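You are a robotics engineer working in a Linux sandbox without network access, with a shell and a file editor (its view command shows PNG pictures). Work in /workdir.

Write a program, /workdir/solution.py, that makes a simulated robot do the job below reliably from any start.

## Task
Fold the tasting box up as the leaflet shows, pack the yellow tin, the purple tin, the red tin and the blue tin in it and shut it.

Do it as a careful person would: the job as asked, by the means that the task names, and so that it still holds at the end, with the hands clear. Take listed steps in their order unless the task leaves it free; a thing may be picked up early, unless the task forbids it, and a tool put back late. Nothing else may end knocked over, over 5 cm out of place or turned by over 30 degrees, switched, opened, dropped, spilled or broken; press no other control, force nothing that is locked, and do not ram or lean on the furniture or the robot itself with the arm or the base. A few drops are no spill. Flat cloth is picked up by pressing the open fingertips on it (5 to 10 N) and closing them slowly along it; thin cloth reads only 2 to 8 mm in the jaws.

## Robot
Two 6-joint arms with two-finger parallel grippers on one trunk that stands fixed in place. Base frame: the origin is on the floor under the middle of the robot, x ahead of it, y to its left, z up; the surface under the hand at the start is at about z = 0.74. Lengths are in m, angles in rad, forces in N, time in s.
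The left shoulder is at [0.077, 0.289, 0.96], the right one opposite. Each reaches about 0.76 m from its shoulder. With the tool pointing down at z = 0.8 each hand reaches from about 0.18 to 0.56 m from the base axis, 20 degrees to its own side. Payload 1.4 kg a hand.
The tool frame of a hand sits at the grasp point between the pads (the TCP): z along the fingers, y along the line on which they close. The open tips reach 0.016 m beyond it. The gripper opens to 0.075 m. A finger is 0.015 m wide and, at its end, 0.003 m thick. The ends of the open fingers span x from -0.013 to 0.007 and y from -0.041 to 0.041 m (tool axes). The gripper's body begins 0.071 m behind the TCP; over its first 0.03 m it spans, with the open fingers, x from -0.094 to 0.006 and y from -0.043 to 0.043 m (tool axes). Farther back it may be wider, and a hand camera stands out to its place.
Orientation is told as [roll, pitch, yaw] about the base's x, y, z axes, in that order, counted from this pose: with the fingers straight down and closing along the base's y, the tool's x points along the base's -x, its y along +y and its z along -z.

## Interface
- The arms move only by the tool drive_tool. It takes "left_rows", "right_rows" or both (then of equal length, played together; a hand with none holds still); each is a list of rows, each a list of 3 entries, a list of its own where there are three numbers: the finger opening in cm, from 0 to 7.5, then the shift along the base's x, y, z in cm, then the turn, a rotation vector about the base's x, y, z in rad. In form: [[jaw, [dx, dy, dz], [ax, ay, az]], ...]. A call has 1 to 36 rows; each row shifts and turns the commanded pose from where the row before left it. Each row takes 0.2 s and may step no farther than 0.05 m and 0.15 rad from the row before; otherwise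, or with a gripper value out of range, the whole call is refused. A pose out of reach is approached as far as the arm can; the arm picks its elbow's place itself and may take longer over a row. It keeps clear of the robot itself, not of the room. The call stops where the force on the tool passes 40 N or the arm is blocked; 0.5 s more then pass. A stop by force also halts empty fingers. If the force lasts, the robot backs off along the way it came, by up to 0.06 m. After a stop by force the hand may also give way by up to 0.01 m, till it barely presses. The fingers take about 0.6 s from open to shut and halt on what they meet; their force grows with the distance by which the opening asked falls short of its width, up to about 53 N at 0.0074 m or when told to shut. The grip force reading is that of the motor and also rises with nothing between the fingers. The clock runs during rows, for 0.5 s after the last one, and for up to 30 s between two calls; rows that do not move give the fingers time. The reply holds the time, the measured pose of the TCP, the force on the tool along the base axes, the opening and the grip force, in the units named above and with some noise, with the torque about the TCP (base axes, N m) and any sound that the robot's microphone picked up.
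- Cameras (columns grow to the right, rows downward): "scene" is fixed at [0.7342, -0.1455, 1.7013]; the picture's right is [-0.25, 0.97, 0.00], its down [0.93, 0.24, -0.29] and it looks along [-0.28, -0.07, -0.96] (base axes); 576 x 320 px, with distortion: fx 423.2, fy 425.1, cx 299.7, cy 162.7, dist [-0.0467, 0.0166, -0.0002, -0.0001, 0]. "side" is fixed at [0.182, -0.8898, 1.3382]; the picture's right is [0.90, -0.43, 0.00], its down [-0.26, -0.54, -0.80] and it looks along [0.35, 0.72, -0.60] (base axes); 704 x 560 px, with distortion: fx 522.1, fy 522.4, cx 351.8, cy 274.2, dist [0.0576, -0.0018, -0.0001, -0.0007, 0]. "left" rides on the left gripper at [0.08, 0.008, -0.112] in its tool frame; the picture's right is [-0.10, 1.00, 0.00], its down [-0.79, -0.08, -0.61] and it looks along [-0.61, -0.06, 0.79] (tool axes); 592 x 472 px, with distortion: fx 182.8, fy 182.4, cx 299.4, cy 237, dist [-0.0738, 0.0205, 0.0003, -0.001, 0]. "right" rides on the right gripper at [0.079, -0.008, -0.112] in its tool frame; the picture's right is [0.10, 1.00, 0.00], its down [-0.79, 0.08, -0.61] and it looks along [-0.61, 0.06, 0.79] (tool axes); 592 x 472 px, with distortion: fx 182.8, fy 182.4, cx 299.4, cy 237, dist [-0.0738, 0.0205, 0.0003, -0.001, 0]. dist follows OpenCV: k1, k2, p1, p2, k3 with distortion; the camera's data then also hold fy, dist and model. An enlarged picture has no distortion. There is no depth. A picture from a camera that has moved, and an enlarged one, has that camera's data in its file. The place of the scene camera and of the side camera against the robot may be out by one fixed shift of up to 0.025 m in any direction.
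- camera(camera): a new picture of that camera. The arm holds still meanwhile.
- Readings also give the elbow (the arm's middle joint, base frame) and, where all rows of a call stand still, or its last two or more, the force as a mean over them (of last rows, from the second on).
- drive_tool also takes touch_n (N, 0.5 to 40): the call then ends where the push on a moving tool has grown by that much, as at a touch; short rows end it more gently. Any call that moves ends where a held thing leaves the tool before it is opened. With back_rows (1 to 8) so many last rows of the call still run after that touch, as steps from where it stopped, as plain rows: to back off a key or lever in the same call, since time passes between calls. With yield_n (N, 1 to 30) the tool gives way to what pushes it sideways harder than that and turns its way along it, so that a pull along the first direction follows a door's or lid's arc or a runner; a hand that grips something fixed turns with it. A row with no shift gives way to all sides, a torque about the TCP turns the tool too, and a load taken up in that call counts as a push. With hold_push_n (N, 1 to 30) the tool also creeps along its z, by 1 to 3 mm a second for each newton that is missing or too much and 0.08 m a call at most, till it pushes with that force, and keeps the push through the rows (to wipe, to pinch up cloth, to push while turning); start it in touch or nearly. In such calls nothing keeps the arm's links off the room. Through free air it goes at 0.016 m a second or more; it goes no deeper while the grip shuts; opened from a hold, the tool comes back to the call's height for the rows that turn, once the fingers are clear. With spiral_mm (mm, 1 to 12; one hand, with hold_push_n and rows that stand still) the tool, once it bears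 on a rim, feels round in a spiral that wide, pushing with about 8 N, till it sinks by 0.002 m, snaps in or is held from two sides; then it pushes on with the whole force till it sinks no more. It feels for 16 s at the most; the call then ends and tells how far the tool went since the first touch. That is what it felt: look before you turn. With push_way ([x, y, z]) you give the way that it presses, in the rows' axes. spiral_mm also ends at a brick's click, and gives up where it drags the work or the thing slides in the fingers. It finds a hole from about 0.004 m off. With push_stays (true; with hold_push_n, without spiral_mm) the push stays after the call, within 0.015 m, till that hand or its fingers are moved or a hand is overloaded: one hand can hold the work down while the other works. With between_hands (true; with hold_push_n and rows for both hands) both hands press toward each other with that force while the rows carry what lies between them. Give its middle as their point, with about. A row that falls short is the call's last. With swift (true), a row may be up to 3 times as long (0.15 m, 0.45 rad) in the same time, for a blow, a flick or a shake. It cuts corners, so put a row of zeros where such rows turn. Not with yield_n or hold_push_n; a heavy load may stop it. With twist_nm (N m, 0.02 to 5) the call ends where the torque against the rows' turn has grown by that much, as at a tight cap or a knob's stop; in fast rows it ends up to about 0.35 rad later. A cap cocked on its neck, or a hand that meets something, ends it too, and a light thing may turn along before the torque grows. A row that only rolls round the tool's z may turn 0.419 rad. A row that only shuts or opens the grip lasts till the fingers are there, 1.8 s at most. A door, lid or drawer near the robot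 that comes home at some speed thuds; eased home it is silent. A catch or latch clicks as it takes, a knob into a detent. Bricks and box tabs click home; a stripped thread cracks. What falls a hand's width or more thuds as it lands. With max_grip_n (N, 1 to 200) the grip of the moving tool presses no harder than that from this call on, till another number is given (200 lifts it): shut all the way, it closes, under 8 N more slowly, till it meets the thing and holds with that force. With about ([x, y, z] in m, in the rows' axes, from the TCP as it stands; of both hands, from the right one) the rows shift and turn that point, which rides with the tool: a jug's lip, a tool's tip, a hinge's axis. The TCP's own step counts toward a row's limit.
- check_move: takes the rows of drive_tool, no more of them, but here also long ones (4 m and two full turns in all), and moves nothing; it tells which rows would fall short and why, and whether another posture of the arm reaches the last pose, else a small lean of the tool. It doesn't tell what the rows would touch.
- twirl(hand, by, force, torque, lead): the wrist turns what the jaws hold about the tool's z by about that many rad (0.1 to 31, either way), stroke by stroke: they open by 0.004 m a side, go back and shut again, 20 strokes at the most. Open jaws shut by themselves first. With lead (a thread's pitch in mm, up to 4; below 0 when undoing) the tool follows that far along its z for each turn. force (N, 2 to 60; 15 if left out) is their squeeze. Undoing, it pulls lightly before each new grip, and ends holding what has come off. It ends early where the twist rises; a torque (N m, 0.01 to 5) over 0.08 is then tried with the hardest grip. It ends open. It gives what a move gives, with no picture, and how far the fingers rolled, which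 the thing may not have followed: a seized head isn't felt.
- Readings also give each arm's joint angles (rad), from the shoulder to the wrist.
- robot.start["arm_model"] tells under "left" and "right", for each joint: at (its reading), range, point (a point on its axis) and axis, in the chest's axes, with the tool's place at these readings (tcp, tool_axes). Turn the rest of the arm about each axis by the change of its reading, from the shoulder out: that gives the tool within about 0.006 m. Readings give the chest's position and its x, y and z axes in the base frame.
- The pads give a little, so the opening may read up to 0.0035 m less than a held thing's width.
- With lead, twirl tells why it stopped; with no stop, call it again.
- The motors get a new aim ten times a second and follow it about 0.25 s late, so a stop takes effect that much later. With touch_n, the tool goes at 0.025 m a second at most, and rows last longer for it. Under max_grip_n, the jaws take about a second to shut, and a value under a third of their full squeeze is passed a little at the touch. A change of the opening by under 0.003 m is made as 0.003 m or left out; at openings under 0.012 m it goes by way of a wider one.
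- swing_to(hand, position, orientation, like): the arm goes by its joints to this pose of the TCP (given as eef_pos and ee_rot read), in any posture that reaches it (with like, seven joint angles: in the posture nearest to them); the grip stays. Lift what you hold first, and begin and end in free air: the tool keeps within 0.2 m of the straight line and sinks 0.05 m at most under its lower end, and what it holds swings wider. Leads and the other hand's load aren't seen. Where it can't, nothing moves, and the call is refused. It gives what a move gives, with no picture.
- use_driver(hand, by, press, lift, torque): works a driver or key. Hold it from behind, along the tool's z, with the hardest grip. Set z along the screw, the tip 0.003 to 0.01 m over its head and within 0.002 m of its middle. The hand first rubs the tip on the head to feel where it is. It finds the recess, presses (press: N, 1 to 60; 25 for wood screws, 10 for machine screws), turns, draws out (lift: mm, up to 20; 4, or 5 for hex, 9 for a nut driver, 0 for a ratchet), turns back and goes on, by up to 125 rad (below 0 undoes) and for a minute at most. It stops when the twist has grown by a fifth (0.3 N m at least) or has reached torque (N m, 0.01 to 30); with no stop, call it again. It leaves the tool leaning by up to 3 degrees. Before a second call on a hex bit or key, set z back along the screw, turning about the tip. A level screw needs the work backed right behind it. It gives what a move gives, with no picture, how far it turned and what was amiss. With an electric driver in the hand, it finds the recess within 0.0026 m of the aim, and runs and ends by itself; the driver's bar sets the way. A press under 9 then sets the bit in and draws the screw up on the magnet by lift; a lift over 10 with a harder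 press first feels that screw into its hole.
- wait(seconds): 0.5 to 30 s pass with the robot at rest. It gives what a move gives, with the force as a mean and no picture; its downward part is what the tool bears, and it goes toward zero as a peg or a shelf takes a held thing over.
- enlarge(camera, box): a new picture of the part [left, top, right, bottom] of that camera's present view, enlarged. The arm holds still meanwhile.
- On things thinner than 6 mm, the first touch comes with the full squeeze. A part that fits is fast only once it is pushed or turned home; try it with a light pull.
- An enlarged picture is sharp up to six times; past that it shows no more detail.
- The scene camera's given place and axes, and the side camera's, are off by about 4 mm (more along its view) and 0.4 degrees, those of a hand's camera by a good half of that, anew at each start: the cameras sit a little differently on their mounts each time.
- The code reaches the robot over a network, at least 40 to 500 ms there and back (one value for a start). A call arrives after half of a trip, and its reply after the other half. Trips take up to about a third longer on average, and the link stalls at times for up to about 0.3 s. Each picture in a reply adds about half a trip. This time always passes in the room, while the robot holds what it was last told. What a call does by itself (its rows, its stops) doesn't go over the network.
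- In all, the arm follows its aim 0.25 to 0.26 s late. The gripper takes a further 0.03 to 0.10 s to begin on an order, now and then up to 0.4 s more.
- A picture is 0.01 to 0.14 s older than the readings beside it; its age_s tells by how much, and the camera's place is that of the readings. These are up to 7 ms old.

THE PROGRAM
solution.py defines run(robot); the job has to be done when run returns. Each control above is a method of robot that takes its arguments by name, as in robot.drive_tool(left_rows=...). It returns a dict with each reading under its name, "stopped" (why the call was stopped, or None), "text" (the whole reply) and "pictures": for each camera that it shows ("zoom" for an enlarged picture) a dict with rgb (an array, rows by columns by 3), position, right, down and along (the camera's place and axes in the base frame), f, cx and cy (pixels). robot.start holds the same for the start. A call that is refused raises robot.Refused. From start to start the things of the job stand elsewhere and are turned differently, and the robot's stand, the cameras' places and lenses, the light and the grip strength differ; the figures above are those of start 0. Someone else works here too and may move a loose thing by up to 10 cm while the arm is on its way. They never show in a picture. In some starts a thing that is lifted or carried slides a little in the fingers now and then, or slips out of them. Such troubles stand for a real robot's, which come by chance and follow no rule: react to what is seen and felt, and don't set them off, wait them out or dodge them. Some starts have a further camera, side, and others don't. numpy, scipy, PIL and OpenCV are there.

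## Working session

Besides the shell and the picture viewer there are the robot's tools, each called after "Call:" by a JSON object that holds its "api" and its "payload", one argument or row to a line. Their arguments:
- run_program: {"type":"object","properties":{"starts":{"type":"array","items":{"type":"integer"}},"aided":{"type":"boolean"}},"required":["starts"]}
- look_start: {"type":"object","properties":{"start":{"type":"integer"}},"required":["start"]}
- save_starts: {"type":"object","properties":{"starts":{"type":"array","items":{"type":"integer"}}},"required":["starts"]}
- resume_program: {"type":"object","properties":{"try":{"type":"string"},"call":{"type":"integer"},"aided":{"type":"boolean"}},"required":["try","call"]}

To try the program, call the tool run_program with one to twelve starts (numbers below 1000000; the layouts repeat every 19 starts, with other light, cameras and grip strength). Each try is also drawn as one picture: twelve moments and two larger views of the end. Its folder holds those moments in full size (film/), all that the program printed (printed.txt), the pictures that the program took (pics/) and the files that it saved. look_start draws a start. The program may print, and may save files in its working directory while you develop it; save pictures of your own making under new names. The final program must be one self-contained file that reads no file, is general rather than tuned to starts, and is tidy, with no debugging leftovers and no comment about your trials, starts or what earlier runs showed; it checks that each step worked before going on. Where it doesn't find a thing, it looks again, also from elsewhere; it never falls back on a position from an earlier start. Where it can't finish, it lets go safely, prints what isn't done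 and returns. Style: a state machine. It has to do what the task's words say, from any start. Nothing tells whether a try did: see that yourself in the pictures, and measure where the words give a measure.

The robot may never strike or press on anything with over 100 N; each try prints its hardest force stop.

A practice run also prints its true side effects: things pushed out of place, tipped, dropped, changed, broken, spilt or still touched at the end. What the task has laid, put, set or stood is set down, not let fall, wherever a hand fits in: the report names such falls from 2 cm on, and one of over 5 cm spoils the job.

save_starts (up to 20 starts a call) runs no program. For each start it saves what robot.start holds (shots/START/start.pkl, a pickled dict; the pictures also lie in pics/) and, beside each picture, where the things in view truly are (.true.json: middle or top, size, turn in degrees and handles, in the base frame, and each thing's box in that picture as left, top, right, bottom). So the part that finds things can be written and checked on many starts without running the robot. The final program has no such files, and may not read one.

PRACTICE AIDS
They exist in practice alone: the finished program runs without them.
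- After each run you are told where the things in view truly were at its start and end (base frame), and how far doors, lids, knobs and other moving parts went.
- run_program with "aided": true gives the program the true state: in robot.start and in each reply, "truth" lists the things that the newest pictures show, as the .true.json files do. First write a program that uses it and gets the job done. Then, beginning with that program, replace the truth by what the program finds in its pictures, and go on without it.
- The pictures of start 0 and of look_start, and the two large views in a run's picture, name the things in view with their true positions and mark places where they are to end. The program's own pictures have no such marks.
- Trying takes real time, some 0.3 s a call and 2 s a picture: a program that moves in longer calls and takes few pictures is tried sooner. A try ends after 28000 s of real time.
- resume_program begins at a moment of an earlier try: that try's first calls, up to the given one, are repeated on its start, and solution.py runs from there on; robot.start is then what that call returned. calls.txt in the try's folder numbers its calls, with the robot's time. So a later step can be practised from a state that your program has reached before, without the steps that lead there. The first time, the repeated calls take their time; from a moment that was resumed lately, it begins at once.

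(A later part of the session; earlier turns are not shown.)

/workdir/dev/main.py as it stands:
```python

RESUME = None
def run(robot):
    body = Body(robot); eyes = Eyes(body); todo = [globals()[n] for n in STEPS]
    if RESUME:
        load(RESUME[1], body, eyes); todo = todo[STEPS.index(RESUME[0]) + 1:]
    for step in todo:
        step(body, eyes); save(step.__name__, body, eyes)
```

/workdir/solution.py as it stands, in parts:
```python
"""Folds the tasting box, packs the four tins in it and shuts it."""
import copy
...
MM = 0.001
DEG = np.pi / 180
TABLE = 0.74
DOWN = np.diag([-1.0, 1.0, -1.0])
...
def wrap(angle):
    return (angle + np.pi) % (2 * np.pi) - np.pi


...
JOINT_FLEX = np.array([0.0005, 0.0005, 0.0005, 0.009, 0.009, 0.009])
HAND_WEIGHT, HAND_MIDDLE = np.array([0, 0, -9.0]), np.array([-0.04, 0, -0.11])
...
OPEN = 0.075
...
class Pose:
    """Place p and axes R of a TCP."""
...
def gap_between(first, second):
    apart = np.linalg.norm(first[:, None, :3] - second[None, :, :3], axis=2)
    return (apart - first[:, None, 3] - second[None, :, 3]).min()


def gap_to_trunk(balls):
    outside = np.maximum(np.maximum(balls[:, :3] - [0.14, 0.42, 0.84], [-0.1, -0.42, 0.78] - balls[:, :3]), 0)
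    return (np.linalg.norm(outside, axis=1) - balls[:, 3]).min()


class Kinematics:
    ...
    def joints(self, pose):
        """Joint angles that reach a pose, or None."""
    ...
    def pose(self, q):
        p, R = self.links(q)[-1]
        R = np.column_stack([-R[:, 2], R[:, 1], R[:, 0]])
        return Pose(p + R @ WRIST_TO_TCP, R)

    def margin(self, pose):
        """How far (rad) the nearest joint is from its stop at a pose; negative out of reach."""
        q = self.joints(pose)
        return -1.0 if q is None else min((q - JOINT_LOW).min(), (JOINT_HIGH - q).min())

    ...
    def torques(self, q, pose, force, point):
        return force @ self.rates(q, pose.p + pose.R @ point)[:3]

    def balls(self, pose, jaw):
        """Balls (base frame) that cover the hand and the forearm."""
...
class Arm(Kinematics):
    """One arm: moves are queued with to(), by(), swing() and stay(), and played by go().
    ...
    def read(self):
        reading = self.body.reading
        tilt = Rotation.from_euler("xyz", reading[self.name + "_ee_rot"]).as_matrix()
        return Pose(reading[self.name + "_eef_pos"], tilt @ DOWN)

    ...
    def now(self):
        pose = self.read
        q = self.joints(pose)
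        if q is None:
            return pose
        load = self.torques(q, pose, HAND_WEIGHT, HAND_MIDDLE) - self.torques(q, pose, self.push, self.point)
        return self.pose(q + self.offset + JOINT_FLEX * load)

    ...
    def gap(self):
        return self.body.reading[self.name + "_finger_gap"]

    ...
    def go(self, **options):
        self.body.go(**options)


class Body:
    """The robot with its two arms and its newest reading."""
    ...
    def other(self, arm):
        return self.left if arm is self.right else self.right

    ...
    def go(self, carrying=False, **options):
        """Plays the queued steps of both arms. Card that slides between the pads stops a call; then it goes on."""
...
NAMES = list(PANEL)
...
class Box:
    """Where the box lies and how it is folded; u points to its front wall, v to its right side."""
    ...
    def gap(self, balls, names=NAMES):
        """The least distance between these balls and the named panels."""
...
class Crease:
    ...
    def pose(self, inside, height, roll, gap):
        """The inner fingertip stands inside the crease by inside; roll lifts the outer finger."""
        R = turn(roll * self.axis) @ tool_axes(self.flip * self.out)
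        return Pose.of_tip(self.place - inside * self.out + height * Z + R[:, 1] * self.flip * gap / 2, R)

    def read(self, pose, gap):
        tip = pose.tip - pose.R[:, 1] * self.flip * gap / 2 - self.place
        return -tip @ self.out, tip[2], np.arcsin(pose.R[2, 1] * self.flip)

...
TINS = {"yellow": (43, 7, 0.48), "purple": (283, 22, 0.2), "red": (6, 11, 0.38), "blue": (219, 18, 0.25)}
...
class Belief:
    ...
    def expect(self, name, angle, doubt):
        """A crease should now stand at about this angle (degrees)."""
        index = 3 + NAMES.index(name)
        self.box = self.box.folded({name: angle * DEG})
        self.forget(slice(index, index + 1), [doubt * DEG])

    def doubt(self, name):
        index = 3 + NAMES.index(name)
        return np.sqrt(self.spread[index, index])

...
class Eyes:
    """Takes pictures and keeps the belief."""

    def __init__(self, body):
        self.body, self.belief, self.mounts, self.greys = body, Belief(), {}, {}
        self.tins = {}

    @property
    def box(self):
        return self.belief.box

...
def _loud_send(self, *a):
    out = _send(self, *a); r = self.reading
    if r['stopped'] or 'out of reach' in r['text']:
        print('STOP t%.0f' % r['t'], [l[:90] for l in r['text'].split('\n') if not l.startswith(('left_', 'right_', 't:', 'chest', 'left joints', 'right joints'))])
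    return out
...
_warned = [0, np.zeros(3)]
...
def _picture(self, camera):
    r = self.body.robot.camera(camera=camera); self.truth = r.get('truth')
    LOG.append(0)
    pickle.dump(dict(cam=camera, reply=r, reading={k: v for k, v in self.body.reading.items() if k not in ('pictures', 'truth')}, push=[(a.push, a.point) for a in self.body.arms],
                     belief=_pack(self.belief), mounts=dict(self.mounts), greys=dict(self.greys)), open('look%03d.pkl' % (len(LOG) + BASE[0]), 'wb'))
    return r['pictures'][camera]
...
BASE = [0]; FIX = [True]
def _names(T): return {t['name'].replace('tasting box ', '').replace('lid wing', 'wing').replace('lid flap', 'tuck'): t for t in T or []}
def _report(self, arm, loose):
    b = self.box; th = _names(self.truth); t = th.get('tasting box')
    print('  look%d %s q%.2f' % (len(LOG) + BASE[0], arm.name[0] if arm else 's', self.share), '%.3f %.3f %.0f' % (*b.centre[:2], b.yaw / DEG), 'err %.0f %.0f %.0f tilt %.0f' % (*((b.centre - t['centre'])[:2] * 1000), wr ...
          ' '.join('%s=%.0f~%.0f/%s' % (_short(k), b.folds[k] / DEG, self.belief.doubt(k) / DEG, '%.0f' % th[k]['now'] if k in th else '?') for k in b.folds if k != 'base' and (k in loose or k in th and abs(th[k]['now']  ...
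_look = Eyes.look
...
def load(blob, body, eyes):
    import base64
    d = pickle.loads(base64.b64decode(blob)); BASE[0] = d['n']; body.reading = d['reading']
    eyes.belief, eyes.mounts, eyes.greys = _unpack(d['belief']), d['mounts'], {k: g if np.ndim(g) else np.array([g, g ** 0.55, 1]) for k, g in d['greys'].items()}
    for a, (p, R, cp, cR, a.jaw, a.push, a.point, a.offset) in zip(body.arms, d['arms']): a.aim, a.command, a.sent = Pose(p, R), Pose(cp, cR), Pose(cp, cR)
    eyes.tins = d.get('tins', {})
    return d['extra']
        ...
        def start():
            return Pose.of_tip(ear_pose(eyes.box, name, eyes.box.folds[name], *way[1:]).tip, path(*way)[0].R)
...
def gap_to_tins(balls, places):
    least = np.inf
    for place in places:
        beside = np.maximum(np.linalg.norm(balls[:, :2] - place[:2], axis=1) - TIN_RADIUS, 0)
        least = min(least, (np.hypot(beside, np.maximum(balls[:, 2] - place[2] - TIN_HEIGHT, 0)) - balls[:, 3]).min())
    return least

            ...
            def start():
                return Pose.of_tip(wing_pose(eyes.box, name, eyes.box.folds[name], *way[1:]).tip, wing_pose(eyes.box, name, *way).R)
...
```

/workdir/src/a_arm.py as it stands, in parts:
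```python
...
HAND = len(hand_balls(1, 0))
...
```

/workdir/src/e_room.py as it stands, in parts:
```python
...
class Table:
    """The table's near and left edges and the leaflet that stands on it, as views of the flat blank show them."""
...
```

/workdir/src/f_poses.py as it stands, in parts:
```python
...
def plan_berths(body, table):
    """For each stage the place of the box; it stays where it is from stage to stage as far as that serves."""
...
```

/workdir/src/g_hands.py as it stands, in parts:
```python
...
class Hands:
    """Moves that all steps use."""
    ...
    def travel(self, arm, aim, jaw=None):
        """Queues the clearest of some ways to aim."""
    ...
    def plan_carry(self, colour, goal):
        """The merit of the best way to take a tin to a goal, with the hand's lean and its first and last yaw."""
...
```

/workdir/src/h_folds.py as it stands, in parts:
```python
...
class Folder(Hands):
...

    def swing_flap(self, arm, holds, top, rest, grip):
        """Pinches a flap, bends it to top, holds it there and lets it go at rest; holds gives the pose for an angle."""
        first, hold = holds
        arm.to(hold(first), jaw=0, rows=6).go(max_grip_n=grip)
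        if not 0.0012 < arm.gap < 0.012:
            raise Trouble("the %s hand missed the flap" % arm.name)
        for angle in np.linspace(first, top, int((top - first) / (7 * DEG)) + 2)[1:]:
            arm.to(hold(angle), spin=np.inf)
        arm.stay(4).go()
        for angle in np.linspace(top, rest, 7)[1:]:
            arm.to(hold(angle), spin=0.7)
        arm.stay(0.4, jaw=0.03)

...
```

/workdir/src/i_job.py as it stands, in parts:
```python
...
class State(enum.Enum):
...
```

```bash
        for wall, lean, forward, upward in [(51, 77, 0.5, 0), (62, 76, 2.2, 0), (74, 72, 4, 0), (86, 62, 6, -0.5), (90, 48, 7, -1),
                                            (90, 35, 7, -2)]:
            right.to(behind(wall, lean), push=forward * box.u + upward * Z, point=np.array([0, -gap / 2, TIP]), speed=0.03, spin=0.3)
        right.stay(0.4).to(behind(85, 37), push=1.5 * box.u - 2 * Z, point=np.array([0, 0.01, TIP]), rows=4).go()
        self.eyes.belief.moved()
        self.expect(2, {"back wall": 86, "tuck": None})
        self.expect(5, {"lid": 69})

    def tuck_in(self):
        """The left hand bends the tuck in past the front wall and presses the lid down."""
        left, right = self.left, self.right
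        left.to(push=0).to(left.aim.back(0.05), speed=0.05).to(astride(self.box, (110, 125), 40, 60), jaw=0.06).go(max_grip_n=FULL_GRIP)
        self.see(left)
        box = self.box
        opened = 180 - self.fold("back wall") - self.fold("lid")
        if not 12 < opened < 42:
            raise Trouble("the lid did not come over")
        pose, gap = corner_hold(box, opened * DEG, box.folds["tuck"])
        left.to(pose.back(0.03), jaw=gap).to(pose.back(0.006), speed=0.06).to(pose, speed=0.02).go()
        high = np.clip(opened, 22, 28)
        for lid, tuck, push in [(high, 70, 2), (high, 83, 3.5), (high, 96, 4.5), (high, 110, 5), (high - 5, 110, 5), (15, 108, 5), (11, 105, 5)]:
            pose, gap = corner_hold(box, lid * DEG, tuck * DEG)
            left.to(pose, jaw=gap, push=-push * (box.u + np.tan(lid * DEG) * Z) - Z, rows=6)
            right.to(push=0.9 * push * box.u - 2 * Z, point=np.array([0, -0.01, TIP]), rows=6)
            self.body.go()
        u, _, z = (box.folded({"lid": 169 * DEG - box.folds["back wall"]}).point("lid", -258.5, 0, 0) - box.centre) @ box.frames()[None][0] / MM
        left.to(astride(box, (u, z), 25, 42), jaw=0.042, push=-box.u - 2 * Z, point=np.array([0, -0.02, TIP]), rows=5)
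        right.to(push=box.u - 2 * Z, rows=5)
        left.to(astride(box, (u + 2, 53), -8, 42), push=-5 * Z, rows=10).to(push=-12 * Z).stay(3).go()
        right.to(push=0).to(right.aim.back(0.04), speed=0.04).rise(0.06).go()
        left.to(push=0).to(left.aim.back(0.03), speed=0.04).rise(0.06).go()
EOF
cat > src/i_job.py <<'EOF'


# ---------------------------------------------------------------- the job

class State(enum.Enum):
    SURVEY = "finding the blank and the tins"
    RIGHT_SIDE = "raising the right side"
    LEFT_SIDE = "raising the left side"
    BACK_EARS = "folding the back ears in"
    FRONT_EARS = "folding the front ears in"
    FRONT_WALL = "folding the front wall over and locking it"
    PACK = "packing the tins"
    LID = "raising the back wall and the lid"
    WINGS = "folding the wings in"
    TUCK = "folding the tuck in"
    SHUT = "shutting the lid"
    DONE = "done"


SPOTS = {"yellow": (-33, -33), "purple": (-33, 33), "red": (29, -33), "blue": (29, 33)}
SURVEYS = [((0.29, 0.2, 0.9), (0.31, -0.2, 0.9)), ((0.24, 0.36, 0.93), (0.27, -0.4, 0.93)), ((0.4, 0.2, 0.92), (0.38, -0.12, 0.92))]
ATTEMPTS = 4


class Job(Folder):
    """The state machine: each state does one step, checks it and gives the next state."""

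    def __init__(self, robot):
        super().__init__(robot)
        self.state, self.failures = State.SURVEY, dict.fromkeys(State, 0)

    def run(self):
        while self.state is not State.DONE:
            try:
                self.state = getattr(self, self.state.name.lower())()
            except Trouble as trouble:
                self.failures[self.state] += 1
                self.let_go()
                if self.failures[self.state] >= ATTEMPTS * (2 if self.state in (State.RIGHT_SIDE, State.PACK) else 1):
                    states = list(State)
                    print("Stopped: %s. Not done: %s." % (trouble, "; ".join(each.value for each in states[states.index(self.state):-1])))
                    return
                self.take_stock()
        print("The box is folded, packed and shut.")

    def take_stock(self):
        """After trouble: the box may have moved, and the creases in hand may stand anyhow."""
        if self.state is State.SURVEY:
            return
        loose = {State.RIGHT_SIDE: carried_by("right side"), State.LEFT_SIDE: carried_by("left side"),
                 State.BACK_EARS: ("left back ear", "right back ear"), State.FRONT_EARS: ("left front ear", "right front ear"),
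                 State.FRONT_WALL: FRONT, State.PACK: ()}.get(self.state, carried_by("back wall"))
        self.eyes.belief.moved(0.01, 3 * DEG)
        self.expect(20, dict.fromkeys(loose))
        for arm in (None, self.left, self.right):
            self.eyes.look(arm)
            self.eyes.follow_tins()

    def survey(self):
        views, found = [], False
        self.eyes.belief.forget(Belief.BOX, [0.02, 0.02, 0.1])
        for places in [None] + SURVEYS:
            for arm, place in zip(self.body.arms, places or ()):
                self.travel(arm, Pose(place, DOWN), OPEN).go()
            for arm in (None, self.right, self.left):
                found = self.eyes.look(arm, *(() if found else (0.24, 64 * DEG))) or found
                self.eyes.spot_tins(self.eyes.seen, TINS if arm is not self.right else set(TINS) - set(self.tins))
                views.append(self.eyes.seen)
            if places and found and len(self.tins) == len(TINS):
                break
        if not found:
            raise Trouble("the blank is not in sight")
        if len(self.tins) < len(TINS):
            self.seek_tins(set(TINS) - set(self.tins))
        self.table = Table([self.eyes.belief.placed(view) for view in views], self.box, list(self.tins.values()))
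        self.berths = plan_berths(self.body, self.table)
        return State.RIGHT_SIDE

    def side(self, name):
        self.make_room(name)
        self.travel(self.left, fingertips(self.box, self.left, (200, 0, 130), 20)).go()
        for flap in STAGES[:2] if self.berths["left side"] == self.berths[name] else (name,):
            if self.fold(flap) <= 7:
                self.lift_flap(flap, 23)
        for top in (155, 159):
            if self.fold(name) < 87:
                self.raise_side(name, top)
        if self.fold(name) < 80:
            raise Trouble("the %s does not stay up" % name)

    def right_side(self):
        self.side("right side")
        return State.LEFT_SIDE

    def left_side(self):
        self.side("left side")
        return State.BACK_EARS

    def ears(self, stage, arm):
        holder, names = self.body.other(arm), ["%s %s" % (hand, stage[:-1]) for hand in ("left", "right")]
        self.make_room(stage)
        self.hover(arm)
        self.hover(holder, OPEN)
        self.see(holder)
        self.hold_down(holder, stage, 18)
        for name in names:
            for top in (147, 153):
                if self.fold(name) < 78:
                    self.fold_ear(arm, name, top * DEG)
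        self.lift_off(holder)
        if min(self.fold(name) for name in names) < 70:
            raise Trouble("the %s do not stay in" % stage)

    def back_ears(self):
        self.ears("back ears", self.right)
        return State.FRONT_EARS

    def front_ears(self):
        self.ears("front ears", self.left)
        return State.FRONT_WALL

    def front_wall(self):
        self.make_room("front wall")
        if sum(self.fold(name) for name in FRONT) < 10:
            self.rest(self.left)
            self.lift_flap("inner wall", 38)
        self.hold_down(self.right, "front wall", 25)
        clicks = self.body.clicks
        for along in (0, 40, -40) if self.roll_front() else ():
            if along == 0 or self.body.clicks < clicks + 2:
                self.press_wall_top(along)
        self.lift_off(self.right)
        if self.body.clicks < clicks + 2:
            self.expect(20, dict.fromkeys(FRONT, 60))
            raise Trouble("the tabs did not click home")
        self.expect(0.5, dict.fromkeys(FRONT + ("left side", "right side", "left front ear", "right front ear"), 90))
        self.hover(self.left, OPEN)
        self.see(self.left)
        return State.PACK

    def packed(self, colour):
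        return colour in self.tins and np.linalg.norm((self.tins[colour] - self.box.at(*SPOTS[colour]))[:2]) < 0.013

    def pack(self):
        self.rest(self.right)
        for colour, spot in SPOTS.items():
            for _ in range(3):
                if self.packed(colour):
                    break
                if colour not in self.tins:
                    self.seek_tins([colour])
                if self.plan_carry(colour, self.box.at(*spot, 3))[0] < 0:
                    self.park(colour, self.needed_room("lid"))
                self.carry(colour, lambda: self.box.at(*spot, 3), 0.072)
        self.travel(self.left, fingertips(self.box, self.left, (10, 0, 120), 10), OPEN).go(max_grip_n=FULL_GRIP)
        self.see(self.left)
        self.eyes.spot_tins(self.eyes.seen, TINS, 0.4)
        if not all(self.packed(colour) for colour in TINS):
            raise Trouble("not all tins are in their places")
        self.eyes.pack_tins()
        return State.LID

    def lid(self):
        self.slide(self.berths["lid"])
        self.hold_front()
        if self.fold("back wall") + self.fold("lid") < 8:
            self.lift_flap("tuck", 38)
        if self.fold("back wall") + self.fold("lid") < 48:
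            self.raise_lid()
        if self.fold("back wall") + self.fold("lid") < 48:
            raise Trouble("the lid does not stay up")
        return State.WINGS

    def lid_berth(self):
        return max(LID_WORK[0], self.table.near + 0.068), *LID_WORK[1:]

    def wings(self):
        self.slide(self.lid_berth())
        self.hold_front()
        for name in ("left wing", "right wing"):
            for least in (86, 84, 80):
                if self.fold(name) < least:
                    self.fold_wing(name)
            if self.fold(name) < 78:
                raise Trouble("the %s does not stay in" % name)
        return State.TUCK

    def tuck(self):
        self.slide(self.lid_berth())
        self.press_front()
        for least in (44, 40):
            if self.fold("tuck") < least:
                self.fold_tuck()
        if self.fold("tuck") < 35:
            raise Trouble("the tuck does not stay in")
        return State.SHUT

    def shut(self):
        self.slide(self.lid_berth())
        self.press_front()
        self.raise_back()
        self.bring_lid_over()
        self.tuck_in()
        self.expect(3, {"back wall": 88, "tuck": 86})
        self.expect(15, {"lid": 90})
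        self.rest(self.right)
        self.see(self.left)
        if self.fold("back wall") + self.fold("lid") < 173:
            raise Trouble("the lid does not stay shut")
        self.rest(self.left)
        return State.DONE


def run(robot):
    Job(robot).run()
EOF
python3 - <<'EOF'
s=open('/workdir/src/d_see.py').read()
s=s.replace('''    DEBUG[:] = (rims, offset, trust, found, view)
''','''    DEBUG[:] = (rims, offset, trust, found, view)  # DEV
''').replace("DEBUG = []\n\n\n","DEBUG = []  # DEV\n")
s=s.replace('''        self.tins = {}

    @property''','''        self.tins, self.packed, self.seen = {}, [], None

    @property''')
s=s.replace('''    def look(self, arm=None, far=0.12, turned=30 * DEG):''','''    def follow_tins(self):
        """Notes the tins that the newest look shows well away from where they were."""
        for colour, known in list(self.tins.items()):
            place, share = find_tin(self.seen, colour)
            if share >= 0.6 and np.linalg.norm(place - known) > 0.03:
                self.tins[colour] = place

    def pack_tins(self):
        """From now on the tins go with the box."""
        self.packed = [(place - self.box.centre) @ self.box.frames()[None][0] / MM for place in self.tins.values()]
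        self.tins.clear()

    def look(self, arm=None, far=0.12, turned=30 * DEG):''')
s=s.replace('''        view = self.view(arm)
        self.belief.moved(0.002, 0.6 * DEG)
''','''        whole = self.view(arm)
        view = copy.copy(whole)
        view.blocked = whole.blocked.copy()
        view.block([np.r_[place + TIN_HEIGHT / 2 * Z, 0.029] for place in self.tins.values()], 3)
        self.belief.moved(0.002, 0.6 * DEG)
''').replace("self.seen = self.belief.placed(view)","self.seen = self.belief.placed(whole)")
s=s.replace('''        self.packed = [(place - self.box.centre) @ self.box.frames()[None][0] / MM for place in self.tins.values()]
''','').replace("self.tins, self.packed, self.seen = {}, [], None","self.tins, self.seen = {}, None")
s=s.replace('''    def pack_tins(self):
        """From now on the tins go with the box."""
        self.tins.clear()

''','')
open('/workdir/src/d_see.py','w').write(s)
s=open('/workdir/src/i_job.py').read()
s=s.replace("self.eyes.pack_tins()","self.tins.clear()")
open('/workdir/src/i_job.py','w').write(s)
EOF
```

```text
(no output)
```

```bash
cd /workdir && mv dev/h[1-5].py dev/main.py dev/old/ && cat > dev/dbg.py <<'EOF'


# ---- development helpers
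import pickle, sys, io, base64, time, zlib, traceback
np.set_printoptions(precision=3, suppress=True, linewidth=170)
OPT = dict(fix=False, until=None, probe=(), resume=None, quiet=False, tries=None)
J = [None]; _LOG = []
def log(*a, loud=False):
    line = ' '.join(map(str, a)); _LOG.append(line)
    if loud and not OPT['quiet']: print(line[:150])
    if not OPT['quiet']:
        with open('log.txt', 'a') as f: f.write(line + '\n')
def _where():
    f = sys._getframe(1); names = []
    while f:
        n = f.f_code.co_name
        if n[0] not in '_<' and n not in ('go', 'send', 'queue', 'to', 'follow', 'swing', 'by', 'stay', 'rise', 'look', 'view', 'see'): names.append(n)
        f = f.f_back
    return '<'.join(names[:2]) if names[0] in ('land', 'travel', 'lift_off', 'hover', 'rest', 'swing_flap', 'step') else names[0]
def _short(k): return ''.join(w[0] for w in k.split())
def _names(T): return {t['name'].replace('tasting box ', '').replace('lid wing', 'wing').replace('lid flap', 'tuck'): t for t in T or []}
def probe(tag=''):
    job = J[0]; r = job.body.robot.camera(camera='scene'); th = _names(r.get('truth')); t = th.get('tasting box')
    log('      true', ' '.join('%s=%.0f' % (_short(k), t_['now']) for k, t_ in th.items() if 'now' in t_ and abs(t_['now']) > 0.6), t and '%s %.0f' % (t['centre'][:2], t['tilt']))
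_go = Body.go
def _loud_go(self, carrying=False, **options):
    moving = [a for a in self.arms if a.steps]; where = _where()
    try:
        _go(self, carrying, **options)
    finally:
        b = J[0].box; A = np.array([b.u, b.v, Z]); f = lambda v: ','.join('%.0f' % x for x in v)
        log('%4.0f %s' % (self.reading['t'], where), *['%s g%.1f/%.0f at %s P %s F %s off %s' % (a.name[0].upper(), a.gap / MM, a.grip, f(A @ (a.now.tip - b.centre) / MM), f(A @ a.push), f(A @ a.force), f(A @ (a.now.tip - a.aim.tip) / MM)) for a in moving])
    if where.split('<')[-1] in OPT['probe']: probe()
Body.go = _loud_go
_send = Body.send
def _loud_send(self, *a):
    out = _send(self, *a); r = self.reading
    odd = [l[:110] for l in r['text'].split('\n') if l and not l.startswith(('left_', 'right_', 't:', 'chest', 'left joints', 'right joints', 'truth'))]
    if odd: log('   * t%.0f' % r['t'], *odd[:2])
    return out
Body.send = _loud_send
_queue = Arm.queue; _warned = [np.zeros(3)]
def _loud_queue(self, aim, jaw, push, point):
    _queue(self, aim, jaw, push, point)
    if np.linalg.norm(aim.tip - _warned[0]) < 0.015: return
    o = self.body.other(self); A = self.balls(aim, max(jaw, min(self.gap, 0.02))); job = J[0]
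    g = dict(joint=self.margin(aim) / 10, trunk=gap_to_trunk(A[:HAND]) - 0.022, self=gap_between(A[:HAND], A[-5:]) - 0.036, other=gap_between(A, o.balls(o.aim, o.jaw)) - 0.008,
             leaflet=job.table.gap(A).min() - 0.004 if job.table else 1, tins=1 if _where() in ('pick', 'carry') else gap_to_tins(A, job.tins.values()) - 0.002)
    bad = {k: round(float(v) * 1000) for k, v in g.items() if v < 0}
    if bad: _warned[0] = aim.tip; log('!!', _where(), self.name[0], aim.tip, bad)
Arm.queue = _loud_queue
class _P(pickle.Pickler):
    def persistent_id(self, o):
        if isinstance(o, type) and globals().get(o.__name__) is o: return o.__name__
        if o is J[0].body.robot: return 'robot'
        if isinstance(o, View): return 'view'
        if isinstance(o, State): return 'State.' + o.name
        if isinstance(o, dict) and 'rgb' in o: return 'view'
def freeze(job):
    f = io.BytesIO(); _P(f).dump(job); return zlib.compress(f.getvalue())
def thaw(blob, robot):
    class U(pickle.Unpickler):
        def persistent_load(self, n): return robot if n == 'robot' else None if n == 'view' else State[n[6:]] if n.startswith('State.') else globals()[n]
    return U(io.BytesIO(zlib.decompress(blob))).load()
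def _picture(self, camera):
    r = self.body.robot.camera(camera=camera); self.truth = r.get('truth'); self.count = getattr(self, 'count', 0) + 1
    p = dict(r['pictures'][camera]); p['rgb'] = cv2.imencode('.png', p['rgb'])[1]
    pickle.dump(dict(cam=camera, picture=p, truth=self.truth, job=freeze(J[0]), where=_where()), open('look%03d.pkl' % self.count, 'wb'))
    return r['pictures'][camera]
Eyes.picture = _picture
def _report(self, arm, loose):
    b = self.box; th = _names(self.truth); t = th.get('tasting box')
    log('  look%d %s q%.2f' % (self.count, arm.name[0] if arm else 's', self.share), '%.3f %.3f %.0f' % (*b.centre[:2], b.yaw / DEG), 'err %.0f %.0f %.0f%s' % (*((b.centre - t['centre'])[:2] * 1000), wrap(b.yaw - (t['yaw'] - 90) * DEG) / DEG, ' tilt %.0f' % t['tilt'] if t['tilt'] else '') if t else '',
        ' '.join('%s=%.0f~%.0f/%s' % (_short(k), b.folds[k] / DEG, self.belief.doubt(k) / DEG, '%.0f' % th[k]['now'] if k in th else '?') for k in b.folds if k != 'base' and (k in loose or k in th and abs(th[k]['now'] - b.folds[k] / DEG) > 4)))
_look = Eyes.look
def _loud_look(self, arm=None, *a, **k):
    loose = [n for n in NAMES if self.belief.doubt(n) > 3.5 * DEG]
    ok = _look(self, arm, *a, **k); _report(self, arm, loose)
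    if OPT['fix']:
        for n, t in _names(self.truth).items():
            if 'now' in t and n in NAMES and abs(t['now'] - self.box.folds[n] / DEG) > 4: self.belief.expect(n, t['now'], 1.5)
    return ok
Eyes.look = _loud_look
_spot = Eyes.spot_tins
def _loud_spot(self, view, colours, *a):
    out = _spot(self, view, colours, *a); T = [t for t in self.truth or [] if t['name'] == 'tin']
    def near(p):
        t = min(T, key=lambda t: np.linalg.norm((p - t['centre'])[:2])); return 'err %.0f %.0f z%.3f tilt %.0f' % (*((p - t['centre'])[:2] * 1000), t['centre'][2], t['tilt'])
    if colours: log('  tins%d' % self.count, *['%s %s' % (c[0], '%.3f %.3f %s;' % (*out[c][:2], near(out[c]) if T else '') if c in out else '-;') for c in colours])
    return out
Eyes.spot_tins = _loud_spot
class _Halt(Exception): pass
def _wrap_state(name):
    f = getattr(Job, name)
    def _state(self):
        if OPT['until'] == name or OPT['tries'] is not None and sum(self.failures.values()) > OPT['tries']: raise _Halt
        if not OPT['quiet']: open('save_%s_%d.bin' % (name, self.failures[self.state]), 'wb').write(freeze(self))
        log('== %s t%.1f cpu %.0f' % (name, self.body.reading['t'], time.process_time()))
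        try: return f(self)
        except Trouble as e:
            log('TROUBLE %s t%.0f %s: %s' % (name, self.body.reading['t'], [fr.name for fr in traceback.extract_tb(e.__traceback__) if fr.name[0] != '_'][-3:], e), loud=True); raise
    setattr(Job, name, _state)
for _s in list(State)[:-1]: _wrap_state(_s.name.lower())
def run(robot):
    job = J[0] = thaw(base64.b64decode(OPT['resume']), robot) if OPT['resume'] else Job(robot); t0 = time.time()
    if OPT['resume']: job.failures = dict.fromkeys(State, 0)
    try: job.run()
    except _Halt: pass
    log('END %s t%.0f real %.0f cpu %.0f looks %d' % (job.state.name, job.body.reading['t'], time.time() - t0, time.process_time(), job.eyes.count), loud=True)
EOF
cat > dev/b.py <<'EOF'
#!/usr/bin/env python3
# b.py [final] [fix=True] [until=state] [probe=a,b] [tries=n] [resume=RUN:state[_k]] [with=file]
import sys,glob,re,base64,os
os.chdir('/workdir')
src=''.join(open(f).read() for f in sorted(glob.glob('src/*.py'))); A=dict((a.split('=')+[''])[:2] for a in sys.argv[1:])
if 'final' in A:
    open('solution.py','w').write(''.join(l for l in src.splitlines(True) if '# DEV' not in l)); sys.exit()
if 'with' in A: src+=open(A.pop('with')).read()
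src+=open('dev/dbg.py').read(); opt={}
for k,v in A.items():
    if k=='resume':
        run,name=v.split(':'); d=glob.glob(f'runs/{run}*')[0]; name,n=(name[:-2],int(name[-1])) if name[-1].isdigit() else (name,0)
        opt[k]=base64.b64encode(open(f'{d}/save_{name}_{n}.bin','rb').read())
        t=[float(m) for m in re.findall(r'== %s t([\d.]+)'%name,open(d+'/log.txt').read())][n]; print(d,t)
        for l in open(d+'/calls.txt'):
            m=re.findall(r'\d+\.\d+',l)
            if m and -0.3<float(m[0])-t<4: print(l[:70].rstrip())
    else: opt[k]=v.split(',') if k=='probe' else v if k=='until' else eval(v)
open('solution.py','w').write(src+'OPT.update(%r)\n'%opt)
EOF
chmod +x dev/b.py
cat > dev/dry.py <<'EOF'
# dry.py n n n: the whole job without contact or vision; tells of poses out of reach and near collisions
import sys,glob,os,pickle,time
exec(''.join(open(f).read() for f in sorted(glob.glob('/workdir/src/*.py')))+open('/workdir/dev/dbg.py').read())
os.makedirs('/tmp/dry',exist_ok=True); os.chdir('/tmp/dry'); OPT['quiet']=True
LAY=pickle.load(open('/workdir/dev/layouts.pkl','rb'))
class Fake:
    class Refused(Exception): pass
    def __init__(s,n):
        s.start={k:v for k,v in pickle.load(open(f'/workdir/shots/{n}/start.pkl','rb')).items() if k!='pictures'}; s.s=dict(s.start); s.n=0; s.grip=0
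    def drive_tool(s,left_rows=None,right_rows=None,**k):
        s.s=dict(s.s); s.n+=1; w=_where(); s.s['text']='heard: click, click' if 'press_wall_top' in w else ''
        for h,rows in(('left',left_rows),('right',right_rows)):
            if not rows: continue
            assert len(rows)<=36
            for j,d,a in rows: assert 0<=j<=7.5 and np.linalg.norm(d)<=5 and np.linalg.norm(a)<=0.15,(j,d,a)
            arm=getattr(J[0].body,h); q=arm.joints(arm.aim); P=arm.pose(q-arm.offset-JOINT_FLEX*(arm.torques(q,arm.aim,HAND_WEIGHT,HAND_MIDDLE)-arm.torques(q,arm.aim,arm.push,arm.point)))
            least=0.047 if w in('pick','carry') else 0.009 if w in('roll_front','hold_front','slide') else 0.003
            s.s[h+'_eef_pos']=P.p.tolist(); s.s[h+'_ee_rot']=Rotation.from_matrix(P.R@DOWN).as_euler('xyz').tolist(); s.s[h+'_finger_gap']=max(j/100,least); s.s[h+'_grip_force']=30 if j==0 or w=='meet_edge' else 0; n=len(rows)
        s.s['t']+=0.2*n+0.8
        return s.s
def _look(self,*a): self.count=getattr(self,'count',0)+1; self.seen=None; return True
Eyes.look=_look; Eyes.view=lambda s,a=None:_look(s); Eyes.follow_tins=lambda s:0
Eyes.spot_tins=lambda s,v,c,l=0:{k:s.tins[k] for k in c}
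def _survey(self):
    self.eyes.belief.box=Box(*LAY[N][4]); self.tins.update({c:np.array([*p,TABLE]) for c,p in zip(np.roll(list(TINS),N),LAY[N][5])})
    T=self.table=Table.__new__(Table); T.near,T.left,T.leaflet,T.behind=LAY[N][:4]
    for arm,place in zip(self.body.arms,SURVEYS[0]): self.travel(arm,Pose(place,DOWN),OPEN).go()
    self.berths=plan_berths(self.body,T); return State.RIGHT_SIDE
Job.survey=_survey
_carry=Hands.carry
def _c(self,colour,goal,height):
    m=self.plan_carry(colour,goal()); log('carry',colour[0],self.tins[colour][:2],goal()[:2],'m%.1f lean %.0f yaw %.0f %.0f'%(m[0],*np.array(m[1:])/DEG)); _carry(self,colour,goal,height)
Hands.carry=_c
for N in map(int,sys.argv[1:]):
    _LOG.clear(); print('---',N); OPT['tries']=0
    run(Fake(N)); open(f'dry{N}.txt','w').write('\n'.join(_LOG))
    seen=set()
    for l in _LOG:
        key=tuple(l.split()[:2]) if l.startswith('!!') else l
        if l.startswith(('!!','TROUBLE','END')) and key not in seen or l.startswith('carry') and float(l.split(' m')[1].split()[0])<0.3: print(l[:140])
        seen.add(key)
    print('   carries',sum(l.startswith('carry') for l in _LOG),'drags',sum(' drag ' in l for l in _LOG)//5)
EOF
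time python3 dev/dry.py 7 9
```

```text
--- 7
TROUBLE right_side t40 ['park', 'carry', 'pick']: the red tin could not be gripped
END RIGHT_SIDE t47 real 11 cpu 11 looks 7
   carries 1 drags 0
--- 9
TROUBLE right_side t39 ['park', 'carry', 'pick']: the yellow tin could not be gripped
END RIGHT_SIDE t45 real 11 cpu 22 looks 7
   carries 1 drags 0
real	0m22.325s
user	0m22.345s
sys	0m0.076s
```

```bash
cd /workdir && ls -la . src dev && wc -l src/*.py dev/*.py
```

```text
.:
total 3516
drwxr-xr-x  8 agent agent    4096 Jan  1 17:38 .
drwxr-xr-x 22 root  root     4096 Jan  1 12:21 ..
drwxr-xr-x  3 agent agent    4096 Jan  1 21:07 dev
-rw-r--r--  1 agent agent    5055 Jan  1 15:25 klog.pkl
-rw-r--r--  1 agent agent 3434241 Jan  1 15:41 log.pkl
drwxr-xr-x  2 agent agent    4096 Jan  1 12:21 pics
drwxr-xr-x 54 agent agent    4096 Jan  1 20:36 runs
drwxr-xr-x 21 agent agent    4096 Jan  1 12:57 shots
-rw-r--r--  1 agent agent  119399 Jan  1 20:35 solution.py
drwxr-xr-x  2 agent agent    4096 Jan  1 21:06 src
drwxr-xr-x  3 agent agent    4096 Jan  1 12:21 start0

dev:
total 14264
drwxr-xr-x 3 agent agent    4096 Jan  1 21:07 .
drwxr-xr-x 8 agent agent    4096 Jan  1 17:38 ..
-rwxr-xr-x 1 agent agent    1144 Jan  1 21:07 b.py
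-rwxr-xr-x 1 agent agent     196 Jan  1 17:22 b.sh
-rw-r--r-- 1 agent agent    7014 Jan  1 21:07 dbg.py
-rw-r--r-- 1 agent agent    3006 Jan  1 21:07 dry.py
-rw-r--r-- 1 agent agent     967 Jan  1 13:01 e1.py
-rw-r--r-- 1 agent agent    1205 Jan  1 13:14 e2.py
-rw-r--r-- 1 agent agent    1774 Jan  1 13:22 e3.py
-rw-r--r-- 1 agent agent    1595 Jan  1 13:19 e4.py
-rw-r--r-- 1 agent agent    1988 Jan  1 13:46 e5.py
-rw-r--r-- 1 agent agent    2528 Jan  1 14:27 e6.py
-rw-r--r-- 1 agent agent     948 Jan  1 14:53 e7.py
-rw-r--r-- 1 agent agent    1915 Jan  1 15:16 e8.py
-rw-r--r-- 1 agent agent     933 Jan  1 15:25 e9.py
-rw-r--r-- 1 agent agent    4643 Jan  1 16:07 f1.py
-rw-r--r-- 1 agent agent    1974 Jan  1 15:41 f2.py
-rw-r--r-- 1 agent agent    1536 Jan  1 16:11 f3.py
-rw-r--r-- 1 agent agent    2912 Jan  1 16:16 f4.py
-rw-r--r-- 1 agent agent    1148 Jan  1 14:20 feas1.py
-rw-r--r-- 1 agent agent    1355 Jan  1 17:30 feas2.py
-rw-r--r-- 1 agent agent    1279 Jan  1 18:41 feas3.py
-rw-r--r-- 1 agent agent     896 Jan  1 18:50 feas4.py
-rw-r--r-- 1 agent agent     539 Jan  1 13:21 fitcol.py
-rw-r--r-- 1 agent agent     650 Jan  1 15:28 fitk.py
-rw-r--r-- 1 agent agent   11394 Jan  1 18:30 g1.py
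-rw-r--r-- 1 agent agent    2843 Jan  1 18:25 g2.py
-rw-r--r-- 1 agent agent    1037 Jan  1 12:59 geo.py
-rw-r--r-- 1 agent agent    2230 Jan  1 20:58 k1.py
-rw-r--r-- 1 agent agent     712 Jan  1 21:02 k2.py
-rw-r--r-- 1 agent agent   26654 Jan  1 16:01 kerr.pkl
-rw-r--r-- 1 agent agent     836 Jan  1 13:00 kin0.py
-rwxr-xr-x 1 agent agent      58 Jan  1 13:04 last.sh
-rw-r--r-- 1 agent agent  104668 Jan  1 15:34 lay.png
-rw-r--r-- 1 agent agent    1708 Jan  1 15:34 lay.py
-rw-r--r-- 1 agent agent    5629 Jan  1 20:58 layouts.pkl
-rw-r--r-- 1 agent agent    6379 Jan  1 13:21 lib0.py
-rw-r--r-- 1 agent agent    1482 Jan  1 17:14 looks.py
-rw-r--r-- 1 agent agent 1577431 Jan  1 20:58 m.png
-rwxr-xr-x 1 agent agent     113 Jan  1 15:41 mk.sh
-rw-r--r-- 1 agent agent     676 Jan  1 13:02 mont.py
drwxr-xr-x 3 agent agent    4096 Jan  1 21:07 old
-rw-r--r-- 1 agent agent    1096 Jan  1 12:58 ov.py
-rw-r--r-- 1 agent agent 3180176 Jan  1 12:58 ov1.png
-rw-r--r-- 1 agent agent 1879778 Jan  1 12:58 ov2.png
-rw-r--r-- 1 agent agent     464 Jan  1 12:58 ov2.py
-rw-r--r-- 1 agent agent 3926169 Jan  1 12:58 ov3.png
-rwxr-xr-x 1 agent agent     110 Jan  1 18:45 p.sh
-rw-r--r-- 1 agent agent 1813393 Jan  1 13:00 rect.png
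-rw-r--r-- 1 agent agent    1547 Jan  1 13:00 rect.py
-rw-r--r-- 1 agent agent 1807662 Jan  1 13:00 rect_raw.png
-rw-r--r-- 1 agent agent     531 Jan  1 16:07 res.py
-rw-r--r-- 1 agent agent     969 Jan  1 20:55 s1.py
-rw-r--r-- 1 agent agent    1582 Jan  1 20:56 s2.py
-rwxr-xr-x 1 agent agent     174 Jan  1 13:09 show.sh
-rw-r--r-- 1 agent agent    1440 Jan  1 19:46 t1.py
-rw-r--r-- 1 agent agent     575 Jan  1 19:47 t2.py
-rw-r--r-- 1 agent agent     569 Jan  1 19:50 t3.py
-rw-r--r-- 1 agent agent    1256 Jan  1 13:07 top.py
-rw-r--r-- 1 agent agent     816 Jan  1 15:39 v1.py
-rw-r--r-- 1 agent agent     979 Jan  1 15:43 v2.py
-rw-r--r-- 1 agent agent    1002 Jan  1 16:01 v3.py
-rw-r--r-- 1 agent agent    1432 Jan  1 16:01 v4.py
-rw-r--r-- 1 agent agent     679 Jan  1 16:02 v5.py
-rw-r--r-- 1 agent agent    2338 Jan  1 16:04 v6.py
-rw-r--r-- 1 agent agent    2012 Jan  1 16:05 v7.py
-rw-r--r-- 1 agent agent    2651 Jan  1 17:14 vlib.py
-rw-r--r-- 1 agent agent    1357 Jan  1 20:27 w1.py
-rw-r--r-- 1 agent agent    1129 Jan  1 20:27 w2.py

src:
total 128
drwxr-xr-x 2 agent agent  4096 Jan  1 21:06 .
drwxr-xr-x 8 agent agent  4096 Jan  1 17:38 ..
-rw-r--r-- 1 agent agent 16328 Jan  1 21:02 a_arm.py
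-rw-r--r-- 1 agent agent  6204 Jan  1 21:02 b_model.py
-rw-r--r-- 1 agent agent 24043 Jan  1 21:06 d_see.py
-rw-r--r-- 1 agent agent  3691 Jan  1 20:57 e_room.py
-rw-r--r-- 1 agent agent  9171 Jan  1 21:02 f_poses.py
-rw-r--r-- 1 agent agent 16532 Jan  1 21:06 g_hands.py
-rw-r--r-- 1 agent agent 21450 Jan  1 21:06 h_folds.py
-rw-r--r-- 1 agent agent  8587 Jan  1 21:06 i_job.py
   383 src/a_arm.py
   132 src/b_model.py
   432 src/d_see.py
    60 src/e_room.py
   172 src/f_poses.py
   312 src/g_hands.py
   378 src/h_folds.py
   215 src/i_job.py
    19 dev/b.py
   109 dev/dbg.py
    42 dev/dry.py
    20 dev/e1.py
    28 dev/e2.py
    34 dev/e3.py
    38 dev/e4.py
    37 dev/e5.py
    45 dev/e6.py
    20 dev/e7.py
    32 dev/e8.py
    14 dev/e9.py
    70 dev/f1.py
    25 dev/f2.py
    22 dev/f3.py
    46 dev/f4.py
    29 dev/feas1.py
    19 dev/feas2.py
    19 dev/feas3.py
    13 dev/feas4.py
    12 dev/fitcol.py
    17 dev/fitk.py
   202 dev/g1.py
    40 dev/g2.py
    19 dev/geo.py
    31 dev/k1.py
    14 dev/k2.py
    19 dev/kin0.py
    24 dev/lay.py
   117 dev/lib0.py
    21 dev/looks.py
    12 dev/mont.py
    17 dev/ov.py
    10 dev/ov2.py
    28 dev/rect.py
     8 dev/res.py
    16 dev/s1.py
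    17 dev/s2.py
    21 dev/t1.py
    11 dev/t2.py
    10 dev/t3.py
    20 dev/top.py
    13 dev/v1.py
    15 dev/v2.py
    16 dev/v3.py
    22 dev/v4.py
    12 dev/v5.py
    35 dev/v6.py
    25 dev/v7.py
    40 dev/vlib.py
    20 dev/w1.py
    17 dev/w2.py
  3666 total
```

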